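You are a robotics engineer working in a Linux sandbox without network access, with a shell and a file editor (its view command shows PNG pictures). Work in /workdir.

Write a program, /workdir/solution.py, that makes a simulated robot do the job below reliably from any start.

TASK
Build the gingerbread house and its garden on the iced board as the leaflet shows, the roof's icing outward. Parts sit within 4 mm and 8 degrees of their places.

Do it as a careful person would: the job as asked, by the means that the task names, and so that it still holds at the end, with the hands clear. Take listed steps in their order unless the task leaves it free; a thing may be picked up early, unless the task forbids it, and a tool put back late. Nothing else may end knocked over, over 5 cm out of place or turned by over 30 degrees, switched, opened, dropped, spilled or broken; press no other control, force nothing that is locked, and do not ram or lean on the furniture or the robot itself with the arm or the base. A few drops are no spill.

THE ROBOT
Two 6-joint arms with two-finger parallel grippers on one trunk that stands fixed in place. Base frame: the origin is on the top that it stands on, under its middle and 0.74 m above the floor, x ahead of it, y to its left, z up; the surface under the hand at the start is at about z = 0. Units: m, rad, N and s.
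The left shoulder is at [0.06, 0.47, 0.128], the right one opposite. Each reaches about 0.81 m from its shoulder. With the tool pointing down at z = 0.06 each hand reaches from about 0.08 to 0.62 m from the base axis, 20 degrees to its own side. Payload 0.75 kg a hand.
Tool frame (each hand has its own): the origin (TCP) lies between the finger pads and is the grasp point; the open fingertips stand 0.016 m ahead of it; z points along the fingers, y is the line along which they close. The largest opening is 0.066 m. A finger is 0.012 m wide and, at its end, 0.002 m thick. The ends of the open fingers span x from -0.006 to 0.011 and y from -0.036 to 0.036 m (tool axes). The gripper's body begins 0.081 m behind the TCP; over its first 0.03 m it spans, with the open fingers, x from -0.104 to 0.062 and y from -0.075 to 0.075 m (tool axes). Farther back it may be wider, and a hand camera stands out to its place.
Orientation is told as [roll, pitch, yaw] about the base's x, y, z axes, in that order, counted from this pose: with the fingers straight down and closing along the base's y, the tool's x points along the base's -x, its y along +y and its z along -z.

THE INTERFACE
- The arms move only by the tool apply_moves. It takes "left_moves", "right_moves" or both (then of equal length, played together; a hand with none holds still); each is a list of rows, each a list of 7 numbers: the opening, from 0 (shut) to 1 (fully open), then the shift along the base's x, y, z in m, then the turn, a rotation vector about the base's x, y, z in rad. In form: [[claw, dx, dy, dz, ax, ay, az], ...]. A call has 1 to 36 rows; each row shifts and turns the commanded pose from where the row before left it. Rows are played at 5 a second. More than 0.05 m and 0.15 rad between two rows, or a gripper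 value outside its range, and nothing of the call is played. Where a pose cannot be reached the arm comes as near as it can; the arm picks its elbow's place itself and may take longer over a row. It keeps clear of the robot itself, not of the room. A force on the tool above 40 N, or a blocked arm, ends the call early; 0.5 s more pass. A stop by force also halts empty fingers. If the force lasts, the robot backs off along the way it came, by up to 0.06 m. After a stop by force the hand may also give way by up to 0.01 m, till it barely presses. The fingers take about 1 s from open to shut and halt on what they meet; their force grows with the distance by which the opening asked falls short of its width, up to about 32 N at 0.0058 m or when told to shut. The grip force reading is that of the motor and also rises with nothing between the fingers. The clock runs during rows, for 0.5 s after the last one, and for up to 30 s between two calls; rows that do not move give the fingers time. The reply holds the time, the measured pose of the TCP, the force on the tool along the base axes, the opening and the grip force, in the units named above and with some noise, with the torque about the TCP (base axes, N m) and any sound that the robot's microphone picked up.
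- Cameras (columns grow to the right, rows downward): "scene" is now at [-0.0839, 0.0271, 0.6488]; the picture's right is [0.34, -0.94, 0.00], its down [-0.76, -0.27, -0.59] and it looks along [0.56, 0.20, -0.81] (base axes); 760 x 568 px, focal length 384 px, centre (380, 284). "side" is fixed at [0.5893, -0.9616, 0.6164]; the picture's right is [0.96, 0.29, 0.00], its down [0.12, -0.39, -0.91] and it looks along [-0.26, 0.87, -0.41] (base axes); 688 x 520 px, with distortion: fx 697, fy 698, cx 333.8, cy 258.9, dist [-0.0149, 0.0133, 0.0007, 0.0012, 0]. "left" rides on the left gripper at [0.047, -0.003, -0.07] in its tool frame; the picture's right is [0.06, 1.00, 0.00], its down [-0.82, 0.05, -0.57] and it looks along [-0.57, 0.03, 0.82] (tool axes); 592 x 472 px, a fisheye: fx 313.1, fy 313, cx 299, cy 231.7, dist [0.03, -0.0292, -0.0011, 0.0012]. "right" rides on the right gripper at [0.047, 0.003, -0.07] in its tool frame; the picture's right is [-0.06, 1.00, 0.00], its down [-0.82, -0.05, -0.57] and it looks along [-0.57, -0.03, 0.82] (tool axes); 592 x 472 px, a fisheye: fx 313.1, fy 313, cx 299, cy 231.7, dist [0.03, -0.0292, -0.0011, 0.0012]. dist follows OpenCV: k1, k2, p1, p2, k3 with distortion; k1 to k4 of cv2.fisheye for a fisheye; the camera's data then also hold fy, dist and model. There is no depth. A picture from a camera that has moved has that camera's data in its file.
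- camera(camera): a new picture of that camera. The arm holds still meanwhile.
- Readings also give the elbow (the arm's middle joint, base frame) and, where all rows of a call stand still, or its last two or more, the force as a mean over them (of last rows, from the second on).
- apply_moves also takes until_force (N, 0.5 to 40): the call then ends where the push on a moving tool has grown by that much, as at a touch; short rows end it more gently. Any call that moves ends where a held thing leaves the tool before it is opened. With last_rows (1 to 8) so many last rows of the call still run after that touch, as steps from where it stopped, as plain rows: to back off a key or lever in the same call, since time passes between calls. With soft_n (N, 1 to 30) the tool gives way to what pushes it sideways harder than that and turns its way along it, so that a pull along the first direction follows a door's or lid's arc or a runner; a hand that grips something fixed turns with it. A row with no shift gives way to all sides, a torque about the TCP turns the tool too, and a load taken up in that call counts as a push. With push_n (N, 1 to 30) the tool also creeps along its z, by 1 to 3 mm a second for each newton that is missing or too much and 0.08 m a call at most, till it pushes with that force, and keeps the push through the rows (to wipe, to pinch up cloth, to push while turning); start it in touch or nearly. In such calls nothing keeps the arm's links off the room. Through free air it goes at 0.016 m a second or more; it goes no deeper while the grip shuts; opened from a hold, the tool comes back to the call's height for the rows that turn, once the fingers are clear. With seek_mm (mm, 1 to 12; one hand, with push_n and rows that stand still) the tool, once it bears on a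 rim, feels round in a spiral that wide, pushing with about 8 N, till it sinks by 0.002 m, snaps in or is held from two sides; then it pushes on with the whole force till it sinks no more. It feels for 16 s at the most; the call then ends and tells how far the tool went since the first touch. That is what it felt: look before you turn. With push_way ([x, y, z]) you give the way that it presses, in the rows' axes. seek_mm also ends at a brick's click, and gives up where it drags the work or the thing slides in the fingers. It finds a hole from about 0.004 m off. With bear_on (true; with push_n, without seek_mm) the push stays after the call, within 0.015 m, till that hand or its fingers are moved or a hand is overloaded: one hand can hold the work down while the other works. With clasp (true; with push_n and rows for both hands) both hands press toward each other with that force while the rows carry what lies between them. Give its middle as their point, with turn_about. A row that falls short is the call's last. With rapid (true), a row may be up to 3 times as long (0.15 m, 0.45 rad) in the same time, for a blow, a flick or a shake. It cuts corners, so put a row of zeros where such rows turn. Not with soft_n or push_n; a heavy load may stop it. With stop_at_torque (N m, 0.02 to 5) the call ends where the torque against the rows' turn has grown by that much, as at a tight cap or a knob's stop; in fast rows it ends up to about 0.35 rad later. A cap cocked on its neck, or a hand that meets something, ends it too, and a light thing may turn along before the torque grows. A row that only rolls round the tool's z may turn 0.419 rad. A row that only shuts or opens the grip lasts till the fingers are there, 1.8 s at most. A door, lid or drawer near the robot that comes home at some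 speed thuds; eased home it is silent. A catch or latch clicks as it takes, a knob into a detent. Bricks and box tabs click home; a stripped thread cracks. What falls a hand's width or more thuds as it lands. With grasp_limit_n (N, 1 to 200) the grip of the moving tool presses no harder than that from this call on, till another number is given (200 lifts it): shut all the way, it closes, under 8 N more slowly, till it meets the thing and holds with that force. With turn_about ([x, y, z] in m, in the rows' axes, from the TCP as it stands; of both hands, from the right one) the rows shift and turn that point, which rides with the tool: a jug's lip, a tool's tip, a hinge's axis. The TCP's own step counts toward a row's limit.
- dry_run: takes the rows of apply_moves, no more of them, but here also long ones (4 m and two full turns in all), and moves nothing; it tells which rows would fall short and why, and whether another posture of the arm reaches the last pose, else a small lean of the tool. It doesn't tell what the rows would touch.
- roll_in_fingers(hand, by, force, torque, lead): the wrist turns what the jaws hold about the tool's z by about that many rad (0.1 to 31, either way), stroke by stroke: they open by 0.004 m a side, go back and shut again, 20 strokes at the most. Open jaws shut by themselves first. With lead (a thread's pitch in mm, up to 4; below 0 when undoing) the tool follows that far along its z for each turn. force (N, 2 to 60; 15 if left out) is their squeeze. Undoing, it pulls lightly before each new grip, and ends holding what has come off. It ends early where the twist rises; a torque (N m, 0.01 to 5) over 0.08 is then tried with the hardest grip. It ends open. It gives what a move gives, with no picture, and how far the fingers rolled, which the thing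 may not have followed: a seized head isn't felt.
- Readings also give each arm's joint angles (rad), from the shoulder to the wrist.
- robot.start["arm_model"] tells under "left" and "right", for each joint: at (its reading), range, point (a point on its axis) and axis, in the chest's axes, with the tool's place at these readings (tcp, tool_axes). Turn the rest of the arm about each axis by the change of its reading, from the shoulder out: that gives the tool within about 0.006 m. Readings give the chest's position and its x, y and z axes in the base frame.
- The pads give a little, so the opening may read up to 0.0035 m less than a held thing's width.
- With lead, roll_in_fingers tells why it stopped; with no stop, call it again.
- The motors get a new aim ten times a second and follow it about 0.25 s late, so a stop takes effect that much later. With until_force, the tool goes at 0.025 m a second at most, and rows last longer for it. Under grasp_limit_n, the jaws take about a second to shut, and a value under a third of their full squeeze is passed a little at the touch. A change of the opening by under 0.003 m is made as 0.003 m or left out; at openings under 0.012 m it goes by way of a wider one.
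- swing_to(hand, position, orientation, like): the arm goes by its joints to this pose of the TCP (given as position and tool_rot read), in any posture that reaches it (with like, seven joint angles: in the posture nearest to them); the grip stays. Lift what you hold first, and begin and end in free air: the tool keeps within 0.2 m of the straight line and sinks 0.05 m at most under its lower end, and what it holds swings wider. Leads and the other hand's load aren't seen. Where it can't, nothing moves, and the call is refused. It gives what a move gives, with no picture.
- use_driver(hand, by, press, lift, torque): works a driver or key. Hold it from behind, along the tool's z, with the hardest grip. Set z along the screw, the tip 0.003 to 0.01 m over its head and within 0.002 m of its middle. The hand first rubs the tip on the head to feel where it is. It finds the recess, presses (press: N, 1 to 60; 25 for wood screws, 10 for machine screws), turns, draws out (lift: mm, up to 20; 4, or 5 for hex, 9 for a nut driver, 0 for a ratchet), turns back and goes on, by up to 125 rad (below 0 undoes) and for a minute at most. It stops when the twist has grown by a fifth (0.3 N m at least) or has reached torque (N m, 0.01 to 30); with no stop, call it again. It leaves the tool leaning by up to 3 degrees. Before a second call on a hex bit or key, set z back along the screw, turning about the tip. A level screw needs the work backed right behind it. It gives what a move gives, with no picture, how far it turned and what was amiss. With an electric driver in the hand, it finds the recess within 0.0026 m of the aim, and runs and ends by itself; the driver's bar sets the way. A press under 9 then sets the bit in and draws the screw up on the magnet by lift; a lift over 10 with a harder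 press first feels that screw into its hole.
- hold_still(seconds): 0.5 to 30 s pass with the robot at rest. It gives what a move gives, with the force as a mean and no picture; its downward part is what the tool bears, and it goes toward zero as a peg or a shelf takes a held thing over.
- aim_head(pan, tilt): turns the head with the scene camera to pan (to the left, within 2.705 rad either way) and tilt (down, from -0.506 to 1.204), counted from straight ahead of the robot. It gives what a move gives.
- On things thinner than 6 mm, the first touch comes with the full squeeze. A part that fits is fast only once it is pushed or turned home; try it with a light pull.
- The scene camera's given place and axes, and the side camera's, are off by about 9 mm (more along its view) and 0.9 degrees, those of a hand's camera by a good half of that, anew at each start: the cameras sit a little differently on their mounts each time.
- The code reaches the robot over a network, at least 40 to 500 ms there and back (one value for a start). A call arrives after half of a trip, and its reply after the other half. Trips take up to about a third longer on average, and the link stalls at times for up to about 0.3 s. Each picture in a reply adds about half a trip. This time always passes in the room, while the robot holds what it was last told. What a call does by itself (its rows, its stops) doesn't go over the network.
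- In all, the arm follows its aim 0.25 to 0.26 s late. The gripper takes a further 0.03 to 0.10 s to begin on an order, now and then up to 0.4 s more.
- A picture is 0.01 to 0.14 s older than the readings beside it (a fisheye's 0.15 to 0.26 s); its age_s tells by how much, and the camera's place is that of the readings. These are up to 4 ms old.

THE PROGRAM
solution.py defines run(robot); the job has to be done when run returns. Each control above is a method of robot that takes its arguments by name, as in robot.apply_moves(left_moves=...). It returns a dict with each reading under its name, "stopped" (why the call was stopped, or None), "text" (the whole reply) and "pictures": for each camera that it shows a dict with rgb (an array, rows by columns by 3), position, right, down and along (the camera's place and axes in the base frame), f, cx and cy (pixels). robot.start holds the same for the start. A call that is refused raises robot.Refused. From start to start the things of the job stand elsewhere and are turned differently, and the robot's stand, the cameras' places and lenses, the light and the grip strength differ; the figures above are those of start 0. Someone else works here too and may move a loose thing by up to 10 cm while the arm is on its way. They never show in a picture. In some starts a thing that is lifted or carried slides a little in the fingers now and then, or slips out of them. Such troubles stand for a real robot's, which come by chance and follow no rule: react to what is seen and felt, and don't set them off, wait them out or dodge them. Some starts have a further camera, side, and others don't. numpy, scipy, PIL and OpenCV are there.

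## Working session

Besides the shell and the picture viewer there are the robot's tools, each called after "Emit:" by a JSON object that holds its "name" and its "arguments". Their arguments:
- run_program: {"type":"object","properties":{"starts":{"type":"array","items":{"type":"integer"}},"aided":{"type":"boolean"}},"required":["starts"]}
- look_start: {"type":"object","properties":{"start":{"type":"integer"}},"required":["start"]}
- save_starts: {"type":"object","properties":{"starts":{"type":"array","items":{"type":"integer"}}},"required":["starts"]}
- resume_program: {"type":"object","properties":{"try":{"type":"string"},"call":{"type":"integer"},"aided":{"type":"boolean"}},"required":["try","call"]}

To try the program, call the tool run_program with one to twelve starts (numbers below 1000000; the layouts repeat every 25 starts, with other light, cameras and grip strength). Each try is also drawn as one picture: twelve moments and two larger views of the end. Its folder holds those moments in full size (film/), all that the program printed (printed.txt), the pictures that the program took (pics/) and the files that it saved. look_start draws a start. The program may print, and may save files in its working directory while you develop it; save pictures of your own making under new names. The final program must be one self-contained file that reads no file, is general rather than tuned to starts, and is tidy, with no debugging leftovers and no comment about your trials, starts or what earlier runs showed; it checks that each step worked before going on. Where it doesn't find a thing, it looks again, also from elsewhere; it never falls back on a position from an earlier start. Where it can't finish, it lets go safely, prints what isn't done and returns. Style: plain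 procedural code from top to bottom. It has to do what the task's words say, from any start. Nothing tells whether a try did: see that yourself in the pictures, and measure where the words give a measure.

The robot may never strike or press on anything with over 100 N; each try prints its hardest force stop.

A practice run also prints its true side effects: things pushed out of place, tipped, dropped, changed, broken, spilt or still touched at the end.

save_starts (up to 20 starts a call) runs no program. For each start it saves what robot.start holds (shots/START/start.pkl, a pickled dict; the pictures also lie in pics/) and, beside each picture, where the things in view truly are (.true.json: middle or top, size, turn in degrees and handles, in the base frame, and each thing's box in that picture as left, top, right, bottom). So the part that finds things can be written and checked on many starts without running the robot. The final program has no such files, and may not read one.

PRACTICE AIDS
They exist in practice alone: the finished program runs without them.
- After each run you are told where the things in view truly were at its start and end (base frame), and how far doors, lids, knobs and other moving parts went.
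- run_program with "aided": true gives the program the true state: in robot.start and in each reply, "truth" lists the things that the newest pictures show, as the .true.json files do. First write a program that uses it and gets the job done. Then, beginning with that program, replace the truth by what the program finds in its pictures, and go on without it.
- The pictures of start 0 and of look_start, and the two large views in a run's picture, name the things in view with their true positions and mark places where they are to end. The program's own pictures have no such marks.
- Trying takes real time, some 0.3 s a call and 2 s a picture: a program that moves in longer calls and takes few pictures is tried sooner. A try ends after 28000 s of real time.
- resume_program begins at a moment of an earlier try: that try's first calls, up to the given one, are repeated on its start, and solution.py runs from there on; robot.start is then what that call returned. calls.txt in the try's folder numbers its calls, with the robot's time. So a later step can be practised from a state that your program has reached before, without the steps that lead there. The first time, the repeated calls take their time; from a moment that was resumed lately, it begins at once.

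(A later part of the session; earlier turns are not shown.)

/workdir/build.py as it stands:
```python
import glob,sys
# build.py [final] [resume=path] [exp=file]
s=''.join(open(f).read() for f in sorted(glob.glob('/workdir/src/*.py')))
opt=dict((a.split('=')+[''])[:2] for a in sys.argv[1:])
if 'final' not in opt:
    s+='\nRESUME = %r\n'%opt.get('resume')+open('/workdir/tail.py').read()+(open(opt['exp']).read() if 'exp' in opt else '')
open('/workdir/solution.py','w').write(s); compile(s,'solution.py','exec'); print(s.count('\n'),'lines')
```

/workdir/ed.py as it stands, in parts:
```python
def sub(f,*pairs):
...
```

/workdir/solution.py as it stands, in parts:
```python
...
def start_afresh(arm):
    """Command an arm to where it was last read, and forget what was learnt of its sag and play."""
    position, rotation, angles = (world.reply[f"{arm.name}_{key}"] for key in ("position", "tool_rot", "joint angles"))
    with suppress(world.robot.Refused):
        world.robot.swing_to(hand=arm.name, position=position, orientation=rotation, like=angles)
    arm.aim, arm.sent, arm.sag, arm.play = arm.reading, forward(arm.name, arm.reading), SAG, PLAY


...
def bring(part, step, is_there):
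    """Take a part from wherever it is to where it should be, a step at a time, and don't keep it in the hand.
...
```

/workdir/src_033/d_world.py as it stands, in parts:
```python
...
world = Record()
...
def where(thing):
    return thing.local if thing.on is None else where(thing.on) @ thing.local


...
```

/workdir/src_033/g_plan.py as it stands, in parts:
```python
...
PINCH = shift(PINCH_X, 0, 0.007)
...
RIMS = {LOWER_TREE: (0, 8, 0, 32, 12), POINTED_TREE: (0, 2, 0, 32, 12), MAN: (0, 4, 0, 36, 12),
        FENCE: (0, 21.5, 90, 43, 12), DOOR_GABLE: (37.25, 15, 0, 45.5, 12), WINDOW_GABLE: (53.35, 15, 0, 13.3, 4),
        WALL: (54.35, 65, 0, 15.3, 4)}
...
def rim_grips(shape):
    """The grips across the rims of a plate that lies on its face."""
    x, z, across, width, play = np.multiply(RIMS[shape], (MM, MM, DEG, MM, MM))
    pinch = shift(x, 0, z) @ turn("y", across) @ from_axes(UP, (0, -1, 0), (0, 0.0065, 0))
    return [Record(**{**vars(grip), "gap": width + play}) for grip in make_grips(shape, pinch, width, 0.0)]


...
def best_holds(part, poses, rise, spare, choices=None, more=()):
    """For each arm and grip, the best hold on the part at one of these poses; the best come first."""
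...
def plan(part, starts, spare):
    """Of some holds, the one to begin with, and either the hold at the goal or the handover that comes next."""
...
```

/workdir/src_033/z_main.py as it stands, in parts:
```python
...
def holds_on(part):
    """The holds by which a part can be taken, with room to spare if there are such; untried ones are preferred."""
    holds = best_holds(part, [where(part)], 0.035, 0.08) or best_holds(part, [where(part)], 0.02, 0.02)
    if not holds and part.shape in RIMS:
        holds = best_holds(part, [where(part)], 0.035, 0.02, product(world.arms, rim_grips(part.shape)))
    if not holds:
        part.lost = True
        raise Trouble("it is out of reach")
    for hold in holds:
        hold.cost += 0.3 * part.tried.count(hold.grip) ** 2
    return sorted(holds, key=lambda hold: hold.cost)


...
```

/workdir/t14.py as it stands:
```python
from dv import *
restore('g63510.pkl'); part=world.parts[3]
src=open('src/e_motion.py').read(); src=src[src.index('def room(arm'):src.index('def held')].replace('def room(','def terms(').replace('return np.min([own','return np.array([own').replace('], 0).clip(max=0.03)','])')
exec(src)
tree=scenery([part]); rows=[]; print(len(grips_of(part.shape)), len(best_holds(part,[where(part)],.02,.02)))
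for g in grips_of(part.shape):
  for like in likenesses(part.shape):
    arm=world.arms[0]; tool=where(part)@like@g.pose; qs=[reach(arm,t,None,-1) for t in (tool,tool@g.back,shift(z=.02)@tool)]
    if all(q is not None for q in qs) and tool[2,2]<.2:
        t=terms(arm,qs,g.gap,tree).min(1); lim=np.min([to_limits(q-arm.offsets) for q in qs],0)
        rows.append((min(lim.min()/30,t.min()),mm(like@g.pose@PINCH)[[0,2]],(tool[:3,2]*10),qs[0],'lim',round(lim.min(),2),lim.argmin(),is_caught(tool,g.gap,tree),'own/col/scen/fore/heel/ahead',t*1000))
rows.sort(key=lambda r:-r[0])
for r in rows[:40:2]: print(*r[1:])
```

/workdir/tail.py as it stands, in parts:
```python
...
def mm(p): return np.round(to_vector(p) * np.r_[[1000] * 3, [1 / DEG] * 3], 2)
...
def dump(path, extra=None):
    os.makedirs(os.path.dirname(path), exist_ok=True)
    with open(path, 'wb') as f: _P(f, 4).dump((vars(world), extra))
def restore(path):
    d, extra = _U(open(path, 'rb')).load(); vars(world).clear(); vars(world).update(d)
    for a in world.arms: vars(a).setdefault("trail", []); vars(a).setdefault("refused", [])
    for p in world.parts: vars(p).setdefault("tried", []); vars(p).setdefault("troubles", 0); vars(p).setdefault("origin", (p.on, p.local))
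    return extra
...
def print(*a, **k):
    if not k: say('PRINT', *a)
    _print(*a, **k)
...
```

```bash
cd /workdir && cp final_033.py solution.py && cat ed.py dv.py && cat tail.py && cat src/b_shapes.py | sed -n 120,214p
```

```text
def sub(f,*pairs):
    p='/workdir/'+(f if '.' in f else 'src/'+[x for x in __import__('os').listdir('/workdir/src') if x.startswith(f+'_')][0]); s=open(p).read()
    for a,b in zip(pairs[::2],pairs[1::2]):
        if isinstance(a,tuple):
            i=s.index(a[0]); j=s.index(a[1],i+1) if a[1] else len(s); s=s[:i]+b+s[j:]
        else:
            assert s.count(a)==1,(f,s.count(a),a); s=s.replace(a,b)
    open(p,'w').write(s)
# load src + dev tail offline
import glob,pickle,json,sys,os
import numpy as np
RESUME=None
for _f in sorted(glob.glob('/workdir/src/*.py'))+['/workdir/tail.py']: exec(compile(open(_f).read().replace('share=found.mean())','share=found.mean(), outline=outline, misfit=misfit, found=found, swell=swell)'),_f,'exec'))
DEV.log=sys.stdout; print=_print
from PIL import Image
def rd(n): return glob.glob(f'/workdir/runs/{n}' if '_' in str(n) else f'/workdir/runs/{int(n):03d}_*')[0]
def calls(n): return sorted(int(os.path.basename(f)[:-4]) for f in glob.glob(rd(n)+'/st/*.pkl'))
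def picfile(n,call):
    f=f'{rd(n)}/st/{call}.png'
    return f if os.path.exists(f) else [f for f in sorted(glob.glob(rd(n)+'/pics/*t.png')) if '/000_' not in f][calls(n).index(call)]
def load(n,call):
    v=restore(f'{rd(n)}/st/{call}.pkl')
    v.rgb=np.asarray(Image.open(picfile(n,call)).convert('RGB'),np.float32)
    mask_hands(v,where(v.arm),v.gap); return v
def bgr(v,g=0.8): return (255*(np.clip(v.rgb[:,:,::-1],0,255)/255.)**g).astype(np.uint8)
def tile(ims,cols,path='/workdir/v/a.png'):
    h=max(i.shape[0] for i in ims); w=max(i.shape[1] for i in ims)
    ims=[cv2.copyMakeBorder(i,0,h-i.shape[0],0,w-i.shape[1],cv2.BORDER_CONSTANT) for i in ims]
    while len(ims)%cols: ims.append(ims[0]*0)
    cv2.imwrite(path,np.vstack([np.hstack(ims[i:i+cols]) for i in range(0,len(ims),cols)]))
def draw(v,fits,k=2,crop=None):
    im=bgr(v); im[v.hidden>0]=im[v.hidden>0]//4*3+np.uint8([30,0,0]); im=cv2.resize(im,None,fx=k,fy=k,interpolation=cv2.INTER_CUBIC)
    for f in fits:
        if not hasattr(f,'outline'): continue
        for s,ok in zip(f.outline.spots,f.found): cv2.circle(im,tuple(np.int32((s+.5)*k*4-2)),4,(255,255,0) if ok else (255,0,255),-1,cv2.LINE_AA,2)
    if crop: im=im[int(crop[1]*k):int(crop[3]*k),int(crop[0]*k):int(crop[2]*k)]
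    cv2.putText(im,str(v.call),(5,22),0,0.7,(0,255,255),2)
    return im
class Fake:
    def __init__(s,n): s.start=pickle.load(open(f'/workdir/shots/{n}/start.pkl','rb'))
    def swing_to(s,**k): pass
    Refused=KeyError

def survey_views(n,last):
    vs=[load(n,c) for c in calls(n) if c<=last]
    restore(f'{rd(n)}/st/{vs[-1].call}.pkl')
    for v in vs: v.arm=world.arms[v.arm.name=='right']; recall(v)
    return vs


# ================================================================ DEV TAIL
import pickle, time, sys, os, traceback, io
np.set_printoptions(precision=1, suppress=True, linewidth=200)
DEV = Record(calls=0, pic=0, truth=None, log=None, t0=time.time(), moves=[], truths={})
def mm(p): return np.round(to_vector(p) * np.r_[[1000] * 3, [1 / DEG] * 3], 2)
def say(*a):
    if DEV.log is None: DEV.log = open('log.txt', 'w')
    print(f'[{DEV.calls}]', *a, file=DEV.log, flush=True)
SHAPES = {k: v for k, v in list(globals().items()) if isinstance(v, Record) and hasattr(v, 'edges')}
SHAPES.update(LOLLIPOPS)
class _P(pickle.Pickler):
    def persistent_id(s, o):
        if isinstance(o, Record):
            for k, v in SHAPES.items():
                if v is o: return k
        if isinstance(o, _Robot): return 'robot'
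        if isinstance(o, np.ndarray) and o.ndim >= 2 and o.shape[:2] == (472, 592): return 'img%d' % o.ndim
    def reducer_override(s, o):
        if o is Record: return eval, ('Record',)
        return NotImplemented
class _U(pickle.Unpickler):
    def persistent_load(s, k): return None if k == 'robot' else np.zeros((472, 592, 3), np.float32) if k == 'img3' else np.zeros((472, 592), np.uint8) if k == 'img2' else SHAPES[k]
    def find_class(s, m, n):
        return (lambda _: Record) if n == 'eval' else super().find_class(m, n)
def dump(path, extra=None):
    os.makedirs(os.path.dirname(path), exist_ok=True)
    with open(path, 'wb') as f: _P(f, 4).dump((vars(world), extra))
def restore(path):
    d, extra = _U(open(path, 'rb')).load(); vars(world).clear(); vars(world).update(d)
    for a in world.arms: vars(a).setdefault("trail", []); vars(a).setdefault("refused", [])
    for p in world.parts: vars(p).setdefault("tried", []); vars(p).setdefault("troubles", 0); vars(p).setdefault("origin", (p.on, p.local))
    return extra
class _Robot:
    def __init__(s, r): s.r = r; s.start = r.start; s.Refused = r.Refused
    def __getattr__(s, n):
        f = getattr(s.r, n)
        def g(**k):
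            DEV.calls += 1
            r = f(**k)
            if n == 'apply_moves':
                DEV.reply = r
                h = 'left' if 'left_moves' in k else 'right'
                DEV.moves.append((DEV.calls, h, len(k[h + '_moves']), r['time'], world.arms[h == 'right'].aim.copy(), joint_reading(r, h), r[h + '_ft_force'], r[h + '_finger_gap']))
                extra = [l for l in r['text'].split('\n') if any(w in l.lower() for w in ('sound', 'hear', 'short', 'could not', 'thud', 'crack', 'leant', 'touch', 'struck', 'bump'))]
                if r['stopped'] or extra: say('REPLY', r['stopped'], extra)
            if r.get('truth'): DEV.truth = r['truth']; DEV.truths[DEV.calls] = r['truth']
            return r
        return g
def wrap(name):
    def deco(f):
        if name not in globals(): return
        g = globals()[name]
        globals()[name] = lambda *a, **k: f(g, *a, **k)
    return deco
@wrap('photograph')
def _(g, arm):
    v = g(arm); v.call = DEV.calls; dump(f'st/{DEV.calls}.pkl', v); cv2.imwrite(f'st/{DEV.calls}.png', np.uint8(v.rgb[..., ::-1]), [cv2.IMWRITE_PNG_COMPRESSION, 1]); return v
@wrap('sight')
def _(g, view, thing, *a, **k):
    DEV.fits = []; before = inv(view.pose) @ where(thing); DEV.sur = -1; eye = apply(inv(where(thing)), view.pose[:3, 3]) * 100
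    ok = g(view, thing, *a, **k)
    say(f'  sight {view.call}{view.arm.name[0]} {thing.name}', 'ok' if ok else 'NO', ' '.join(f'{r.count}/{r.share:.2f}s{getattr(r, "sur", -1):.0f}' for r in DEV.fits), *((mm(inv(before) @ inv(view.pose) @ where(thing)),) if ok else ()), 'eye%d,%d,%d' % tuple(eye) if thing in world.parts else '')
    return ok
@wrap('surprise')
def _(g, *a):
    DEV.sur = a[2].sur = g(*a); return DEV.sur
@wrap('fit')
def _(g, *a, **k):
    r = g(*a, **k); getattr(DEV, 'fits', []).append(r); return r
@wrap('sight_fingers')
def _(g, view):
    DEV.fits = []; g(view); say(f'  fingers {view.call}{view.arm.name[0]}', ' '.join(f'{r.count}/{r.share:.2f}' for r in DEV.fits), mm(inv(view.arm.mount) @ view.arm.camera.local))
@wrap('discover')
def _(g, view, thing, *a):
    DEV.fits = []; ok = g(view, thing, *a); say(f'  discover {view.call}{view.arm.name[0]} {thing.name}', ok, ' '.join(f'{r.count}/{r.share:.2f}' for r in DEV.fits), mm(where(thing)) if ok else ''); return ok
@wrap('travel')
def _(g, arm, goal, *a):
    t = time.process_time(); g(arm, goal, *a); say(f'travel {arm.name}', mm(where(arm))[:3], 'err', mm(inv(forward(arm.name, goal)) @ arm.on.local), f'cpu {time.process_time() - t:.1f}')
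@wrap('survey')
def _(g):
    r = g()
    for a in world.arms: say(a.name, 'offsets', a.offsets / DEG, 'sd', np.sqrt(np.diag(world.covariance)[a.on.rows]) / DEG)
    for t in solids(world.parts): say(t.name, mm(where(t)))
    say('side wall', world.side_wall); ck('surveyed')
    return r
def ck(tag):
    dump(f'ck/{DEV.calls}.pkl'); say('=== CK', DEV.calls, tag, 't', round(time.time() - DEV.t0))
@wrap('take')
def _(g, part, hold):
    ck(f'take {part.name} {hold.arm.name} grip {mm(hold.grip.pose @ PINCH)} cost {hold.cost:.1f}'); g(part, hold)
@wrap('set_down')
def _(g, part, hold):
    ck(f'set_down {part.name} {hold.arm.name} q {hold.q}'); g(part, hold); result(part)
@wrap('nudge')
def _(g, part):
    ck(f'nudge {part.name}'); g(part); result(part)
@wrap('inspect')
def _(g):
    say('=== INSPECT'); g()
    for p in world.parts: result(p)
@wrap('lay_aside')
def _(g, part):
    ck(f'lay_aside {part.name}'); g(part)
def result(part):
    o, a = off_goal(part); say('RESULT', part.name, 'LOST' * part.lost, o / MM, round(a / DEG, 1), 'true', true_off(part))
def true_of(thing):
    m = apply(where(thing), (0, 0, thing.shape.height / 2)); c = [t for t in DEV.truth or [] if thing.name.split()[-1] in t['name'] and thing.name.split()[0].replace('yellow', '').replace('red', '') in t['name']]
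    return min(c, key=lambda t: norm(m - t['centre']), default=None)
def true_off(part):
    b, p = true_of(world.board), true_of(part)
    if not (b and p): return ''
    h = heading(where(world.board)); y = h + (b['yaw'] * DEG - h + np.pi / 2) % np.pi - np.pi / 2; h = np.clip(h, y - .5 * DEG, y + .5 * DEG)
    return (apply(inv(shift(*b['centre'][:2]) @ turn('z', h)), p['centre']) - apply(part.goal, (0, 0, part.shape.height / 2))) / MM, p['tilt']
@wrap('hand_over')
def _(g, part, h):
    ck(f'hand_over {part.name} grip {mm(h.grip.pose @ PINCH)}'); g(part, h)
@wrap('glide')
def _(g, arm, *tools, **k):
    g(arm, *tools, **k); p = load_of(arm); f = p.local if p else np.eye(4)
    say(f'   glide {arm.name[0]}{"*" * k.get("touching", 0)} err', mm(inv(tools[-1] @ f) @ where(arm) @ f), 'F', DEV.reply[arm.name + '_ft_force'])
@wrap('close_on')
def _(g, arm, *a):
    try: g(arm, *a)
    finally: say('   closed', arm.gap, DEV.reply[arm.name + '_grip_force'])
@wrap('insert')
def _(g, arm, part, goal, way):
    r = False
    try: g(arm, part, goal, way); r = True
    finally: say('INSERT', part.name, r, mm(inv(where(world.board) @ goal) @ where(part)))
@wrap('spot_lollipop')
def _(g, view, part, share):
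    DEV.fits = []; r = g(view, part, share)
    if DEV.fits: say('  spot', view.call, part.name, r, ' '.join(f'{r.count}/{r.share:.2f}' for r in DEV.fits), mm(where(part) @ shift(z=.034))[:3])
    return r
@wrap('spot_fallen')
def _(g, view, part, spot):
    r = g(view, part, spot); t = true_of(part); say('FALLEN', view.call, part.name, r, mm(where(part) @ shift(z=part.shape.height / 2)), t and (t['centre'], t['tilt'])); return r
@wrap('find_again')
def _(g, part):
    ck(f'find_again {part.name} on {part.on and part.on.name}'); g(part)
_print = print
def print(*a, **k):
    if not k: say('PRINT', *a)
    _print(*a, **k)
_run = run
def run(robot):
    try:
        if RESUME:
            restore(RESUME); world.robot = _Robot(robot); DEV.calls = int(os.path.basename(RESUME)[:-4]); world.robot.start['time'] and take_readings(world.robot.start); (globals().get('experiment') or build)()
        else:
            _run(_Robot(robot))
            if 'experiment' in globals(): experiment()
    except Exception:
        print(traceback.format_exc()[-200:]); say(traceback.format_exc())
    pickle.dump(DEV.moves, open('moves.pkl', 'wb')); pickle.dump(DEV.truths, open('truths.pkl', 'wb'))
    print('calls', DEV.calls, 'real', round(time.time() - DEV.t0), 'cpu', round(time.process_time()), 'sim', DEV.reply['time'])
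                            + [round_mark(x, -72, 2.7) for x in HOLES.values()]
                            + [round_mark(4 * (-1) ** k, -28 - 16 * k, 6) for k in range(5)])
    return shape


def notch(x, mouth, root):
    """A slot for a crossing plate, met from the left at the bottom or from the right at the top."""
    s = np.sign(root - mouth)
    side = [(-6.7, mouth), (-3.7, mouth + 3 * s), (-3.7, root)]
    return [(x + s * dx, z) for dx, z in side + [(-dx, z) for dx, z in side[::-1]]]


def gable(door):
    side_and_hook = [(60, 0), (60, 50.5), (71, 66.6), (65.9, 71.7), (61, 66.8), (4.8, 123)]
    return prism(door + notch(43, 0, 37) + side_and_hook, 6, "brown")


def lollipop(colour):
    collar = [(2, 8), (7.4, 8), (7.4, 11), (4, 14), (2, 14)]
    return lathe([([(0, 0), (2, 0), (2, 8)], None), (collar, colour), ([(2, 14), (2, 46)], None),
                  (arc(0, 57, 11, -80, 90, 13), colour)])


WALL = prism([(62, 0), (62, 80)] + notch(43, 80, 43), 6, "brown")
DOOR_GABLE = gable(arc(0, 36.5, 14.5, 75, 0, 6) + [(14.5, 0)])
WINDOW_GABLE = gable([])
ROOF = prism([(62, 0), (62, 84)], 6, "brown")
LOWER_TREE = prism([(16, 0), (16, 16), (28, 16), (16, 36), (22.5, 36), (11.5, 58)] + notch(0, 58, 32.5)[:3], 6, "green")
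POINTED_TREE = prism(notch(0, 0, 27)[3:] + [(16, 0), (16, 8), (28, 8), (16, 28), (22.5, 28), (10.5, 50), (15.2, 50),
                                            (0, 76)], 6, "green")
MAN = prism([(18, 0), (18, 8.5), (9.8, 27.5), (9.8, 36)] + arc(19.5, 41.2, 5.1, -90, 90, 7) + [(6, 46.6), (6, 50.5)]
            + arc(0, 59, 10.4, -40, 70, 7) + [(0, 69.5)], 6, "brown")
FENCE = prism([(32.5, 0), (32.5, 35), (26, 43), (19.5, 35), (13, 43), (6.5, 35), (0, 43)], 6, "brown")
STICK = lathe([([(0, 0), (6, 0), (6, 120), (0, 120)], "striped")])
LOLLIPOPS = {"yellow": lollipop("yellow"), "red": lollipop("red")}

BOARD = iced_board()
RACK = slab(156, 240, 19.5, "wood")
TRAY = slab(165, 240, 20, "wood")


def leaflet():
    sheet, lean = prism([(210, 0), (210, 297)], 1, "white", step=6), turn("x", -30 * DEG)
    return Record(outline=None, cue="white", edges=moved_edges(lean, sheet.edges), surface=apply(lean, sheet.surface))


LEAFLET = leaflet()


def box(x, y, z):
    return np.array(list(product(x, y, z))) * MM


def box_surface(x, y, z, step):
    ticks = [np.linspace(low, high, 2 + int((high - low) / step)) for low, high in (x, y, z)]
    return np.array([p for p in product(*ticks) if p[0] in x or p[1] in y or p[2] in z]) * MM


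def tube(a, b, radius):
    angles = np.arange(20) * np.pi / 10
    axes = from_axes((0.3, 0.9, 0.1), np.subtract(b, a), (0, 0, 0))
    ring = apply(axes, np.c_[np.cos(angles), np.sin(angles), 0 * angles])
    return (spaced(a, b, 0.012)[:, None] + radius * ring).reshape(-1, 3)


# The hand in the tool's frame, in mm: a finger's corners, its sharp edges, its cross-sections (z, x from, x to,
# y from, y to), and the boxes of the rail, the camera, the housing on the far side and the wrist.
FINGER = np.array([(-1.6, 0, 15.1), (9, 0, 15.1), (8.6, 2.4, 15), (-1.6, 2.4, 15), (-25, 6.5, -50), (-21, 26.5, -42),
                   (19.8, 26.5, -42), (21, 5.7, -42), (28, 7, -54), (28, 30, -54), (-25, 30, -54), (-25, 8, -68),
                   (20, 30, -68)]) * MM
FINGER_LINES = [((-2.3, 0.15, 12), (-24.3, 6.3, -48), (-1, 0, 0)), ((1, 0, 15.1), (7, 0, 15.1), (0, -0.5, 1)),
                ((9, 3.4, 11.8), (17.6, 21.7, -30.8), (1, 1, 0.3))]
FINGER_SECTIONS = np.array([(-70, -27, 28, 8, 30), (-55, -27, 28, 7, 30), (-42, -22, 20, 5.7, 26.5),
                            (15.1, -1.6, 9, 0, 2.4)])
HAND_BOXES = [((-22, 22), (-75, 75), (-110, -81)), ((22, 62), (-13, 13), (-100, -68)),
              ((-104, -60), (-30, 30), (-135, -95)), ((-60, -28), (-15, 15), (-150, -115)),
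              ((-28, 28), (-30, 30), (-165, -110))]
PINCH_X = 3.7 * MM


def finger(points, gap, side):
    """Points of a finger, moved to their places at this gap."""
    return (points + (0, gap / 2, 0)) * (1, side, 1)


@cache
def hand_surface(gap_mm):
    """Points on the hand, each with the room that it needs around it."""
    points = []
    for z in (15.1, 12, 9, 5, 1, -4, -10, -16, -23, -32, -42, -55, -68):
        x0, x1, y0, y1 = (np.interp(z, FINGER_SECTIONS[:, 0], column) for column in FINGER_SECTIONS.T[1:])
        points.append(box(np.linspace(x0, x1, 3 + (z < 0)), np.linspace(y0, y1, 2 + (z < -20)), [z]))
    points = np.vstack([finger(np.vstack(points), gap_mm * MM, side) for side in (1, -1)]
                       + [box_surface(*sides, 16) for sides in HAND_BOXES])
    return points, np.interp(points[:, 2], (-0.08, -0.01), (0.007, 0))
```

```bash
cd /workdir && python3 t14.py; cat tp.py t10.py
```

```text
178 0
[ -2.3 109.4] [ 5.8 -6.  -5.6] [ 0.5 -0.3  2.8 -1.3  1.   0.3] lim 0.25 2 True own/col/scen/fore/heel/ahead [ 66.    0.6  -0.6  31.7 164.9  70.9]
[-13.6 100.6] [ 5.8 -6.  -5.6] [ 0.5 -0.3  2.7 -1.3  1.   0.4] lim 0.28 2 True own/col/scen/fore/heel/ahead [ 77.5  11.2  -0.9  20.4 156.9  83.8]
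[19.6 93.8] [ 5.2  7.9 -3.2] [-1.   0.2  2.4  1.1  1.5  2.7] lim 0.17 5 True own/col/scen/fore/heel/ahead [ 46.2  40.8  -0.9  20.2 169.1 201.1]
[30.2 81.3] [ 6.5  6.1 -4.5] [-1.   0.1  2.5  1.2  1.3  2.7] lim 0.16 5 False own/col/scen/fore/heel/ahead [ 65.   28.8  -1.4  84.7 133.7 168.7]
[  9.  105.1] [ 5.2  7.9 -3.2] [-1.   0.2  2.4  1.1  1.5  2.7] lim 0.17 5 True own/col/scen/fore/heel/ahead [ 45.9  28.5  -1.6  28.5 155.1 187.4]
[20.2 91.3] [ 6.5  6.1 -4.5] [-1.   0.   2.5  1.2  1.3  2.7] lim 0.14 5 True own/col/scen/fore/heel/ahead [ 59.2  26.3  -1.6  85.2 119.5 156.1]
[24.7 90.9] [ 7.8  1.4 -6.2] [-0.8 -0.3  2.8  1.4  0.7 -0.4] lim 0.24 2 True own/col/scen/fore/heel/ahead [60.3  6.  -1.6 45.5  1.1 57.7]
[30.6 79.9] [ 6.5  6.1 -4.5] [-1.   0.1  2.5  1.2  1.3  2.7] lim 0.16 5 False own/col/scen/fore/heel/ahead [ 65.1  29.8  -1.7  85.3 135.1 169.7]
[ -1.5 111.2] [ 5.8 -6.  -5.6] [ 0.5 -0.3  2.8 -1.3  1.   0.3] lim 0.24 2 True own/col/scen/fore/heel/ahead [ 64.7  -0.6  -1.8  32.9 166.5  69.4]
[  2.3 109.4] [ 7.4  3.9 -5.5] [-0.9 -0.3  2.7  1.3  1.   2.8] lim -0.01 5 True own/col/scen/fore/heel/ahead [37.7  6.6 -1.8 77.3 30.4 83.2]
[-24.8  94. ] [ 7.4  3.9 -5.5] [-0.8 -0.3  2.8  1.4  0.9  2.8] lim -0.01 5 True own/col/scen/fore/heel/ahead [32.9 -1.4 -1.9 56.8 11.4 68.6]
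[ 13.6 100.6] [ 7.4  3.9 -5.5] [-1.  -0.2  2.7  1.3  1.   2.8] lim 0.03 5 True own/col/scen/fore/heel/ahead [43.4 18.1 -2.2 83.8 47.5 96.3]
[-36.4  79.5] [ 6.9 -3.7 -6.2] [ 0.4 -0.3  2.8 -1.6  0.6 -2.7] lim 0.05 5 False own/col/scen/fore/heel/ahead [ 57.3   4.   -2.3  59.3 153.7  48.1]
[40.2 71.2] [ 6.5  6.1 -4.5] [-1.   0.1  2.4  1.2  1.3  2.7] lim 0.17 5 False own/col/scen/fore/heel/ahead [ 64.2  37.7  -2.4  82.2 147.4 181.3]
[-23.9  90. ] [ 5.8 -6.  -5.6] [ 0.5 -0.2  2.7 -1.3  1.   0.4] lim 0.31 2 False own/col/scen/fore/heel/ahead [ 80.9  23.4  -2.6  11.6 146.8  96.9]
[36.4 79.5] [ 7.8  1.4 -6.2] [-0.9 -0.3  2.7  1.5  0.7 -0.5] lim 0.27 2 False own/col/scen/fore/heel/ahead [73.7 19.  -2.6 67.6 21.2 71.9]
[20.6 89.9] [ 6.5  6.1 -4.5] [-1.   0.1  2.5  1.2  1.3  2.7] lim 0.14 5 True own/col/scen/fore/heel/ahead [ 60.1  25.4  -2.6  85.7 120.9 157.1]
[-37.7  77.6] [ 6.9 -3.7 -6.2] [ 0.4 -0.3  2.8 -1.6  0.7  0.4] lim 0.22 2 False own/col/scen/fore/heel/ahead [ 74.   10.   -2.7  51.5 152.9  56.1]
[  0.1 111.4] [ 6.5  6.1 -4.5] [-1.  -0.1  2.6  1.2  1.3  2.7] lim 0.09 5 True own/col/scen/fore/heel/ahead [ 42.1  25.8  -2.9  86.5  89.4 130.9]
[-26.  89.] [ 6.9 -3.7 -6.2] [ 0.4 -0.4  2.8 -1.5  0.6  0.4] lim 0.2 2 False own/col/scen/fore/heel/ahead [ 59.8  -2.8  -2.9  61.4 158.9  41.5]
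from dv import *
import time
T=pickle.load(open('truth.pkl','rb'))
def layout(n):
    set_up(Fake(n)); world.floor=0; world.side_wall={6:.692,8:.692,11:.692,16:.746,12:.592}.get(n,.644)
    t=T[n]
    def g(name): return [shift(*x['centre'][:2])@turn('z',x['yaw']*DEG) for x in t if name in x['name']]
    put(world.board,None,g('board')[0],NUDGE); put(world.rack,None,g('door')[0]@shift(y=-.06),NUDGE); put(world.tray,None,g('stick')[0]@shift(y=.095),NUDGE)
    for p,x in zip(world.parts[-2:],[x for x in t if x['name']=='lollipop']):
        a=(x['yaw']-90)*DEG; way=unit(np.r_[np.cos(a),np.sin(a),.09])
        put(p,None,from_axes(UP,way,np.array(x['centre'])-.034*way),NUDGE)
    add_thing('leaflet',LEAFLET,None,shift(.49,.16)@turn('z',-np.pi/2)); add_thing('leaflet',LEAFLET,None,shift(.55,-.33)@turn('z',-np.pi/2))
    for a in world.arms: note_joints(a,a.home)
if __name__=='__main__':
  for n in map(int,sys.argv[1:]):
    layout(n); out=[]; t0=time.time()
    for part in world.parts:
        if world.parts.index(part)<int(os.environ.get('FROM',0)): put(part,world.board,part.goal,IN_SLOT); continue
        try:
            starts=best_holds(part,[where(part)],.035,.08); s=''
            if not starts: starts=best_holds(part,[where(part)],.035,.02); s='~'
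            while True:
                a,b,h=plan(part,starts,.12 if s in '~' else .02); s+=a.arm.name[0].upper()
                if b: s+=f'{a.cost:.0f}{b.cost:.0f}'; break
                starts=[Record(arm=a.arm.other,grip=Record(**{**vars(h.grip),'pose':h.grip.pose@PINCH@from_vector(RANDOM.normal(0,(.001,0,.001,0,.02,0)))@inv(PINCH)}),cost=0)]
                if len(s)>4: s+='loop'; break
        except Trouble as e: s='X%d/%d'%(len(starts),len(best_holds(part,release_poses(part),part.entry+.02,.12)))
        out.append(s); put(part,world.board,part.goal,IN_SLOT)
    print(n,mm(where(world.board))[[0,1,5]],' '.join(out),f'{time.time()-t0:.0f}s',flush=True)
from dv import *
import time
restore('runs/030_start7306/ck/519.pkl'); part=world.parts[12]
print(part.on.name, part.troubles)
t=time.time()
if part.on in world.arms: r=plan(part,[Record(arm=part.on,grip=grip_on(part),cost=0)],.02)
else: r=plan(part,holds_on(part),.1)
print(time.time()-t, r[0].arm.name, r[1] and (r[1].cost,r[1].q), r[2] and (r[2].cost, r[2].grip.pose))
```

```bash
cd /workdir && python3 - <<'E'
from ed import sub
sub('z','''    """The holds by which a part can be taken, with room to spare if there are such; untried ones are preferred."""
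    holds = best_holds(part, [where(part)], 0.035, 0.08) or best_holds(part, [where(part)], 0.02, 0.02)
    if not holds and part.shape in RIMS:
        holds = best_holds(part, [where(part)], 0.035, 0.02, product(world.arms, rim_grips(part.shape)))
    if not holds:
''','''    """The holds by which a part can be taken, with room to spare if there are such; untried ones are preferred."""
    poses = [where(part)]
    holds = best_holds(part, poses, 0.035, 0.08) or best_holds(part, poses, 0.02, 0.02)
    if not holds and part.shape in RIMS:
        holds = best_holds(part, poses, 0.035, 0.02, product(world.arms, rim_grips(part.shape)))
    holds = holds or best_holds(part, poses, 0.02, -0.15)
    if not holds:
''')
E
cat > t15.py <<'E'
from dv import *
import time
restore('g63510.pkl'); part=world.parts[3]
t=time.time(); hs=holds_on(part); print(len(hs),time.time()-t)
for h in hs[:8]: print(h.arm.name, mm(h.grip.pose@PINCH), round(h.cost,1), h.q)
r=plan(part,hs,.1); print(time.time()-t, r[0].arm.name, mm(r[0].grip.pose@PINCH), r[1] and (r[1].cost,r[1].q), r[2] and (r[2].cost, mm(r[2].grip.pose@PINCH)))
E
python3 t15.py; (python3 tp.py 6 13 23 0 > tpa.txt &  python3 tp.py 12 24 21 5 > tpb.txt; wait); cat tpa.txt tpb.txt
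```

```text
11 1.992358684539795
left [  30.6    0.    79.9 -166.3   -0.    68.9] 8.6 [-1.   0.1  2.5  1.2  1.3  2.7]
left [-30.2   0.   81.3   0.  135.    0. ] 8.8 [-1.   0.1  2.5  1.2  1.3  2.7]
left [  40.6    0.    69.8 -166.3   -0.    68.9] 8.9 [-1.   0.2  2.4  1.2  1.3  2.7]
left [  44.5    0.    68.9 -173.9   -0.    46.6] 9.4 [-1.  -0.   2.6  1.3  1.   2.7]
left [  23.9    0.    90.    -0.  -150.    -0. ] 9.4 [ 0.5 -0.2  2.7 -1.3  1.   0.4]
left [-36.4   0.   79.5 178.5   0.   23.5] 9.5 [-0.9 -0.3  2.7  1.5  0.7 -0.5]
left [-33.4   0.   81.2   0.  150.    0. ] 9.6 [-1.  -0.1  2.6  1.3  1.   2.7]
left [-40.2   0.   71.2   0.  135.    0. ] 9.6 [-1.   0.1  2.4  1.2  1.3  2.7]
2.040405035018921 left [  23.9    0.    90.    -0.  -150.    -0. ] (np.float64(1.2601736796943501), array([-0.5,  0.2,  1.8, -0.3,  1.6, -0.7])) None
6 [ 241.  242. -179.] L00 L00 L00 L00 L00 L00 L21 L10 RLRL01 L01 L12 L01 RLRL04 L32 RL00 48s
13 [173. 163.  93.] L11 L00 L00 L00 L00 L00 L21 R10 RLRL01 R01 L11 R11 L11 RL00 L21 35s
23 [193. 172.  90.] L00 L00 L00 L00 L00 L00 L11 R10 L11 L01 L11 L01 L11 RL00 L21 29s
0 [227. 148.  93.] L00 L00 L00 L00 L00 L00 L21 R10 L22 R01 L22 L11 L11 L21 RL00 31s
12 [255. 132.  -7.] L00 L00 L00 L00 L00 L00 L22 L11 RLRL01 R11 R12 R01 RL01 ~LR01 LR01 35s
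24 [266. 199. -87.] L11 L00 L00 L00 L00 L00 L11 L11 R11 L01 L12 L01 L11 LR00 L33 31s
21 [283. 221. -90.] L20 L00 L00 L00 L00 L00 L11 L11 R11 L11 L12 L01 L11 R21 LRL00 36s
5 [303. 161. -86.] L00 L00 L00 L00 L00 L00 L32 L11 R10 L01 R11 L11 R11 RL00 RL00 29s
```

```bash
cd /workdir && cat runs/033_start63510/printed.txt; sed -n 165,215p runs/033_start63510/calls.txt | cut -c1-150; cat rp.py
```

```text
window gable: the left arm was stopped: stopped in row 10 (left hand): the held thing left the tool; the commanded pose is now the measured one
window gable: it is out of reach
window gable: it is out of reach
window gable: it is out of reach
window gable: it is out of reach
window gable: it is out of reach
window gable: it is out of reach
window gable: it is out of reach
window gable: it is out of reach
window gable: it is out of reach
window gable: it is out of reach
window gable: it is out of reach
fence: it didn't go in
Not done: window gable, roof panel, roof panel, candy stick
165 452.4 s apply_moves
166 454.5 s apply_moves
167 454.8 s camera
168 456.4 s apply_moves
169 458.1 s apply_moves
170 459.4 s apply_moves
171 459.7 s camera
172 461.3 s apply_moves
173 464.4 s apply_moves
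174 465.4 s swing_to
175 468.9 s apply_moves
176 469.2 s camera
177 472.8 s apply_moves
178 473.1 s camera
179 476.8 s apply_moves
180 477.0 s camera
181 480.9 s apply_moves
182 481.2 s camera
183 485.0 s apply_moves
184 485.2 s camera
185 493.7 s apply_moves
186 494.0 s camera
187 499.0 s apply_moves
188 499.2 s camera
189 503.7 s apply_moves
190 503.9 s camera
191 513.8 s apply_moves
192 514.0 s camera
193 517.6 s apply_moves
194 517.9 s camera
195 522.2 s apply_moves
196 522.4 s camera
197 531.5 s apply_moves
198 531.7 s camera
199 536.0 s apply_moves
200 536.2 s camera
201 541.8 s apply_moves
202 542.0 s camera
203 551.3 s apply_moves
204 551.5 s camera
205 557.8 s apply_moves
206 558.0 s camera
207 562.2 s apply_moves
208 562.5 s camera
209 572.2 s apply_moves
210 572.4 s camera
211 578.8 s apply_moves
212 579.1 s camera
213 582.9 s apply_moves
214 583.1 s camera
215 593.4 s apply_moves
# replay of the survey of a final-build run from its pictures
from dv import *
def run_pics(d):
    cs=[int(l.split()[0]) for l in open(d+'/calls.txt') if 'camera' in l]
    fs=[f for f in sorted(glob.glob(d+'/pics/*t.png'),key=lambda f:int(f.split('/')[-1].split('_')[0])) if '/000_' not in f]
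    return list(zip(cs,fs))
def pic(f): return dict(json.load(open(f[:-4]+'.json')),rgb=np.asarray(Image.open(f).convert('RGB')))
def view_of(c,f,gap=WIDEST,other_home=True):
    arm=world.arms['right' in f]; v=make_view(pic(f))
    if other_home: note_joints(arm.other,arm.other.home)
    note_joints(arm,inverse(arm.name,v.pose@inv(arm.mount))); arm.gap=gap
    v.arm,v.readings,v.gap,v.call=arm,[e.reading for e in world.arms],gap,c; v.pose=where(arm.camera); mask_hands(v,where(arm),gap); arm.view=v; return v
def replay_survey(d):
    set_up(Fake(0)); ps=run_pics(d); views=[]
    for (c,f),(thing,near) in zip(ps,((world.board,(.27,.18)),(world.rack,(.33,.46)),(world.tray,(.3,-.12)))):
        v=view_of(c,f); sight_fingers(v); discover(v,thing,np.array(near),.15,np.arange(120)*3*DEG,120); views.append(v)
    for k,(c,f) in enumerate(ps[3:15]):
        v=view_of(c,f,(WIDEST,.04,WIDEST)[k%3]); sight_fingers(v); sight_fixtures(v); views.append(v)
    world.covariance=world.first_covariance.copy()
    for v in views: recall(v); sight_fingers(v); sight_fixtures(v)
    for v in views[::-1]: recall(v)
    find_side_wall(views); world.floor=0
    for near in ((0.56, 0.15), (0.6, -0.3)):
        add_thing("leaflet", LEAFLET, None, search(views, LEAFLET.edges, np.array(near), 0.15, np.arange(-108, -70, 3) * DEG)[0], NUDGE)
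    return views,ps
if __name__=='__main__':
    DEV.log=open('/dev/null','w')
    d='runs/'+sys.argv[1]; views,ps=replay_survey(d)
    print('side wall',world.side_wall,[mm(where(t))[[0,1,5]] for t in (world.board,world.rack,world.tray)],[a.offsets/DEG for a in world.arms])
    dump('/workdir/rp_%s.pkl'%sys.argv[1])
    np.set_printoptions(precision=2)
    for c,f in ps:
        if 'left' in f and len(sys.argv)>2 and int(sys.argv[2])<=c<=int(sys.argv[3]):
            v=view_of(c,f); q=v.arm.q; print(c,q,'heel',.47+.3*np.sin(q[1])*np.sin(q[0]))
```

```bash
cd /workdir && cp g63510.pkl v/194.pkl && cat > exp7.py <<'E'


def experiment():
    for a in world.arms:
        start_afresh(a)
    part = world.parts[3]
    part.lost = True
    bring(part, next_step, is_home)
    for k in (4, 5):
        bring(world.parts[k], next_step, is_home)
E
python3 build.py resume=/workdir/v/194.pkl exp=exp7.py; grep -n "RESUME" solution.py
```

```text
2363 lines
2195:RESUME = '/workdir/v/194.pkl'
2345:        if RESUME:
2346:            restore(RESUME); world.robot = _Robot(robot); DEV.calls = int(os.path.basename(RESUME)[:-4]); world.robot.start['time'] and take_readings(world.robot.start); (globals().get('experiment') or build)()
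```

Emit:
{"name": "resume_program", "arguments": {"try": "033_start63510", "call": 194}}

```text
start 63510: the program crashed; ended at 518 s after 0 calls; force stops 0; side effects: none; picture: runs/036_start63510/film.png
truly, at the start (base frame, m): iced house board middle [0.302, 0.171, 0.008], turned 12.0 degrees; gingerbread side wall middle [0.201, 0.437, 0.048], turned -100.0 degrees; gingerbread roof panel middle [0.279, 0.423, 0.05], turned -100.0 degrees; gingerbread door gable middle [0.358, 0.409, 0.07], turned -100.0 degrees; lower tree half middle [0.261, -0.106, 0.042], turned -85.0 degrees; pointed tree half middle [0.306, -0.102, 0.051], turned -85.0 degrees; gingerbread side wall middle [0.24, 0.43, 0.048], turned -100.0 degrees; gingerbread roof panel middle [0.319, 0.416, 0.05], turned -100.0 degrees; gingerbread window gable middle [0.398, 0.403, 0.07], turned -100.0 degrees; lower tree half middle [0.267, -0.19, 0.042], turned -85.0 degrees; pointed tree half middle [0.312, -0.186, 0.051], turned -85.0 degrees; gingerbread man middle [0.216, -0.108, 0.047], turned -85.0 degrees; gingerbread fence middle [0.222, -0.187, 0.034], turned -85.0 degrees; lollipop middle [0.494, -0.078, 0.009], turned 23.0 degrees; lollipop middle [0.517, -0.214, 0.009], turned 161.0 degrees; striped candy stick middle [0.169, -0.155, 0.03], turned -85.0 degrees
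truly, at the end (base frame, m): iced house board middle [0.302, 0.171, 0.008], turned 12.0 degrees; gingerbread side wall middle [0.253, 0.192, 0.048], turned -78.0 degrees; gingerbread roof panel middle [0.279, 0.423, 0.05], turned -100.0 degrees; gingerbread door gable middle [0.304, 0.159, 0.078], turned 12.0 degrees; lower tree half middle [0.261, -0.106, 0.042], turned -85.0 degrees; pointed tree half middle [0.306, -0.102, 0.051], turned -85.0 degrees; gingerbread side wall middle [0.337, 0.21, 0.048], turned -78.0 degrees; gingerbread roof panel middle [0.312, 0.418, 0.05], turned -100.0 degrees; gingerbread window gable middle [0.353, 0.409, 0.058], turned -100.0 degrees; lower tree half middle [0.267, -0.19, 0.042], turned -85.0 degrees; pointed tree half middle [0.312, -0.186, 0.051], turned -85.0 degrees; gingerbread man middle [0.216, -0.108, 0.047], turned -85.0 degrees; gingerbread fence middle [0.222, -0.187, 0.034], turned -85.0 degrees; lollipop middle [0.494, -0.078, 0.009], turned 23.0 degrees; lollipop middle [0.517, -0.214, 0.009], turned 161.0 degrees; striped candy stick middle [0.169, -0.155, 0.03], turned -85.0 degrees
d_class
    return (lambda _: Record) if n == 'eval' else super().find_class(m, n)
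                                                  ~~~~~~~~~~~~~~~~~~^^^^^^
ModuleNotFoundError: No module named 'dv'

Traceback (most recent call last):
  File "solution.py", line 2353, in run
    print('calls', DEV.calls, 'real', round(time.time() - DEV.t0), 'cpu', round(time.process_time()), 'sim', DEV.reply['time'])
                                                                                                             ^^^^^^^^^
AttributeError: 'Record' object has no attribute 'reply'
```

```bash
cd /workdir && python3 - <<'E'
from dv import *
restore('g63510.pkl'); world.robot=None
dump('/workdir/v/194.pkl')
import pickletools,io
b=open('/workdir/v/194.pkl','rb').read()
print([ (o.name,a) for o,a,p in pickletools.genops(b) if isinstance(a,str) and a in('dv','rp','__main__','Fake','Record')])
E
```

```text
[('SHORT_BINUNICODE', 'Record')]
```

Emit:
{"name": "resume_program", "arguments": {"try": "033_start63510", "call": 194}}

```text
start 63510: the program ran to its end; ended at 1410 s after 310 calls; force stops 10, the hardest at 50 N; side effects: gb roof1 broken; picture: runs/037_start63510/film.png
truly, at the start (base frame, m): iced house board middle [0.302, 0.171, 0.008], turned 12.0 degrees; gingerbread side wall middle [0.201, 0.437, 0.048], turned -100.0 degrees; gingerbread roof panel middle [0.279, 0.423, 0.05], turned -100.0 degrees; gingerbread door gable middle [0.358, 0.409, 0.07], turned -100.0 degrees; lower tree half middle [0.261, -0.106, 0.042], turned -85.0 degrees; pointed tree half middle [0.306, -0.102, 0.051], turned -85.0 degrees; gingerbread side wall middle [0.24, 0.43, 0.048], turned -100.0 degrees; gingerbread roof panel middle [0.319, 0.416, 0.05], turned -100.0 degrees; gingerbread window gable middle [0.398, 0.403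, 0.07], turned -100.0 degrees; lower tree half middle [0.267, -0.19, 0.042], turned -85.0 degrees; pointed tree half middle [0.312, -0.186, 0.051], turned -85.0 degrees; gingerbread man middle [0.216, -0.108, 0.047], turned -85.0 degrees; gingerbread fence middle [0.222, -0.187, 0.034], turned -85.0 degrees; lollipop middle [0.494, -0.078, 0.009], turned 23.0 degrees; lollipop middle [0.517, -0.214, 0.009], turned 161.0 degrees; striped candy stick middle [0.169, -0.155, 0.03], turned -85.0 degrees
truly, at the end (base frame, m): iced house board middle [0.302, 0.171, 0.008], turned 12.0 degrees; gingerbread side wall middle [0.253, 0.192, 0.048], turned -78.0 degrees; gingerbread roof panel middle [0.262, 0.195, 0.115], turned -77.0 degrees; gingerbread door gable middle [0.305, 0.159, 0.078], turned 12.0 degrees; lower tree half middle [0.261, -0.106, 0.042], turned -85.0 degrees; pointed tree half middle [0.306, -0.102, 0.051], turned -85.0 degrees; gingerbread side wall middle [0.337, 0.21, 0.048], turned -78.0 degrees; gingerbread roof panel middle [0.331, 0.21, 0.112], turned 103.0 degrees; gingerbread window gable middle [0.286, 0.243, 0.078], turned 12.0 degrees; lower tree half middle [0.267, -0.19, 0.042], turned -85.0 degrees; pointed tree half middle [0.312, -0.186, 0.051], turned -85.0 degrees; gingerbread man middle [0.216, -0.108, 0.047], turned -85.0 degrees; gingerbread fence middle [0.222, -0.187, 0.034], turned -85.0 degrees; lollipop middle [0.494, -0.078, 0.009], turned 23.0 degrees; lollipop middle [0.517, -0.214, 0.009], turned 161.0 degrees; striped candy stick middle [0.169, -0.155, 0.03], turned -85.0 degrees
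window gable: the left arm was stopped: stopped in row 5 (left hand): the force on the tool passed its limit at 40 N (the readings are from after the stop); the commanded pose is now the measured one
window gable: the left arm was stopped: stopped in row 3 (left hand): the force on the tool passed its limit at 40 N (the readings are from after the stop); the commanded pose is now the measured one
window gable: the fingers missed it
window gable: the left arm was stopped: stopped in row 5 (left hand): the force on the tool passed its limit at 43 N (the readings are from after the stop); the commanded pose is now the measured one
window gable: the left arm was stopped: stopped in row 5 (left hand): the force on the tool passed its limit at 46 N (the readings are from after the stop); the commanded pose is now the measured one
window gable: the left arm was stopped: stopped in row 6 (left hand): the force on the tool passed its limit at 46 N (the readings are from after the stop); the commanded pose is now the measured one
window gable: the left arm was stopped: stopped in row 6 (left hand): the force on the tool passed its limit at 50 N (the readings are from after the stop); the commanded pose is now the measured one
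window gable: the left arm was stopped: stopped in row 4 (left hand): the force on the tool passed its limit at 48 N (the readings are from after the stop); the commanded pose is now the measured one
window gable: the left arm was stopped: stopped in row 4 (left hand): the force on the tool passed its limit at 42 N (the readings are from after the stop); the commanded pose is now the measured one
window gable: the left arm was stopped: stopped in row 4 (left hand): the force on the tool passed its limit at 41 N (the readings are from after the stop); the commanded pose is now the measured one
window gable: the left arm was stopped: stopped in row 4 (left hand): the force on the tool passed its limit at 42 N (the readings are from after the stop); the commanded pose is now the measured one
roof panel: it isn't where it was
calls 504 real 832 cpu 122 sim 1409.9
```

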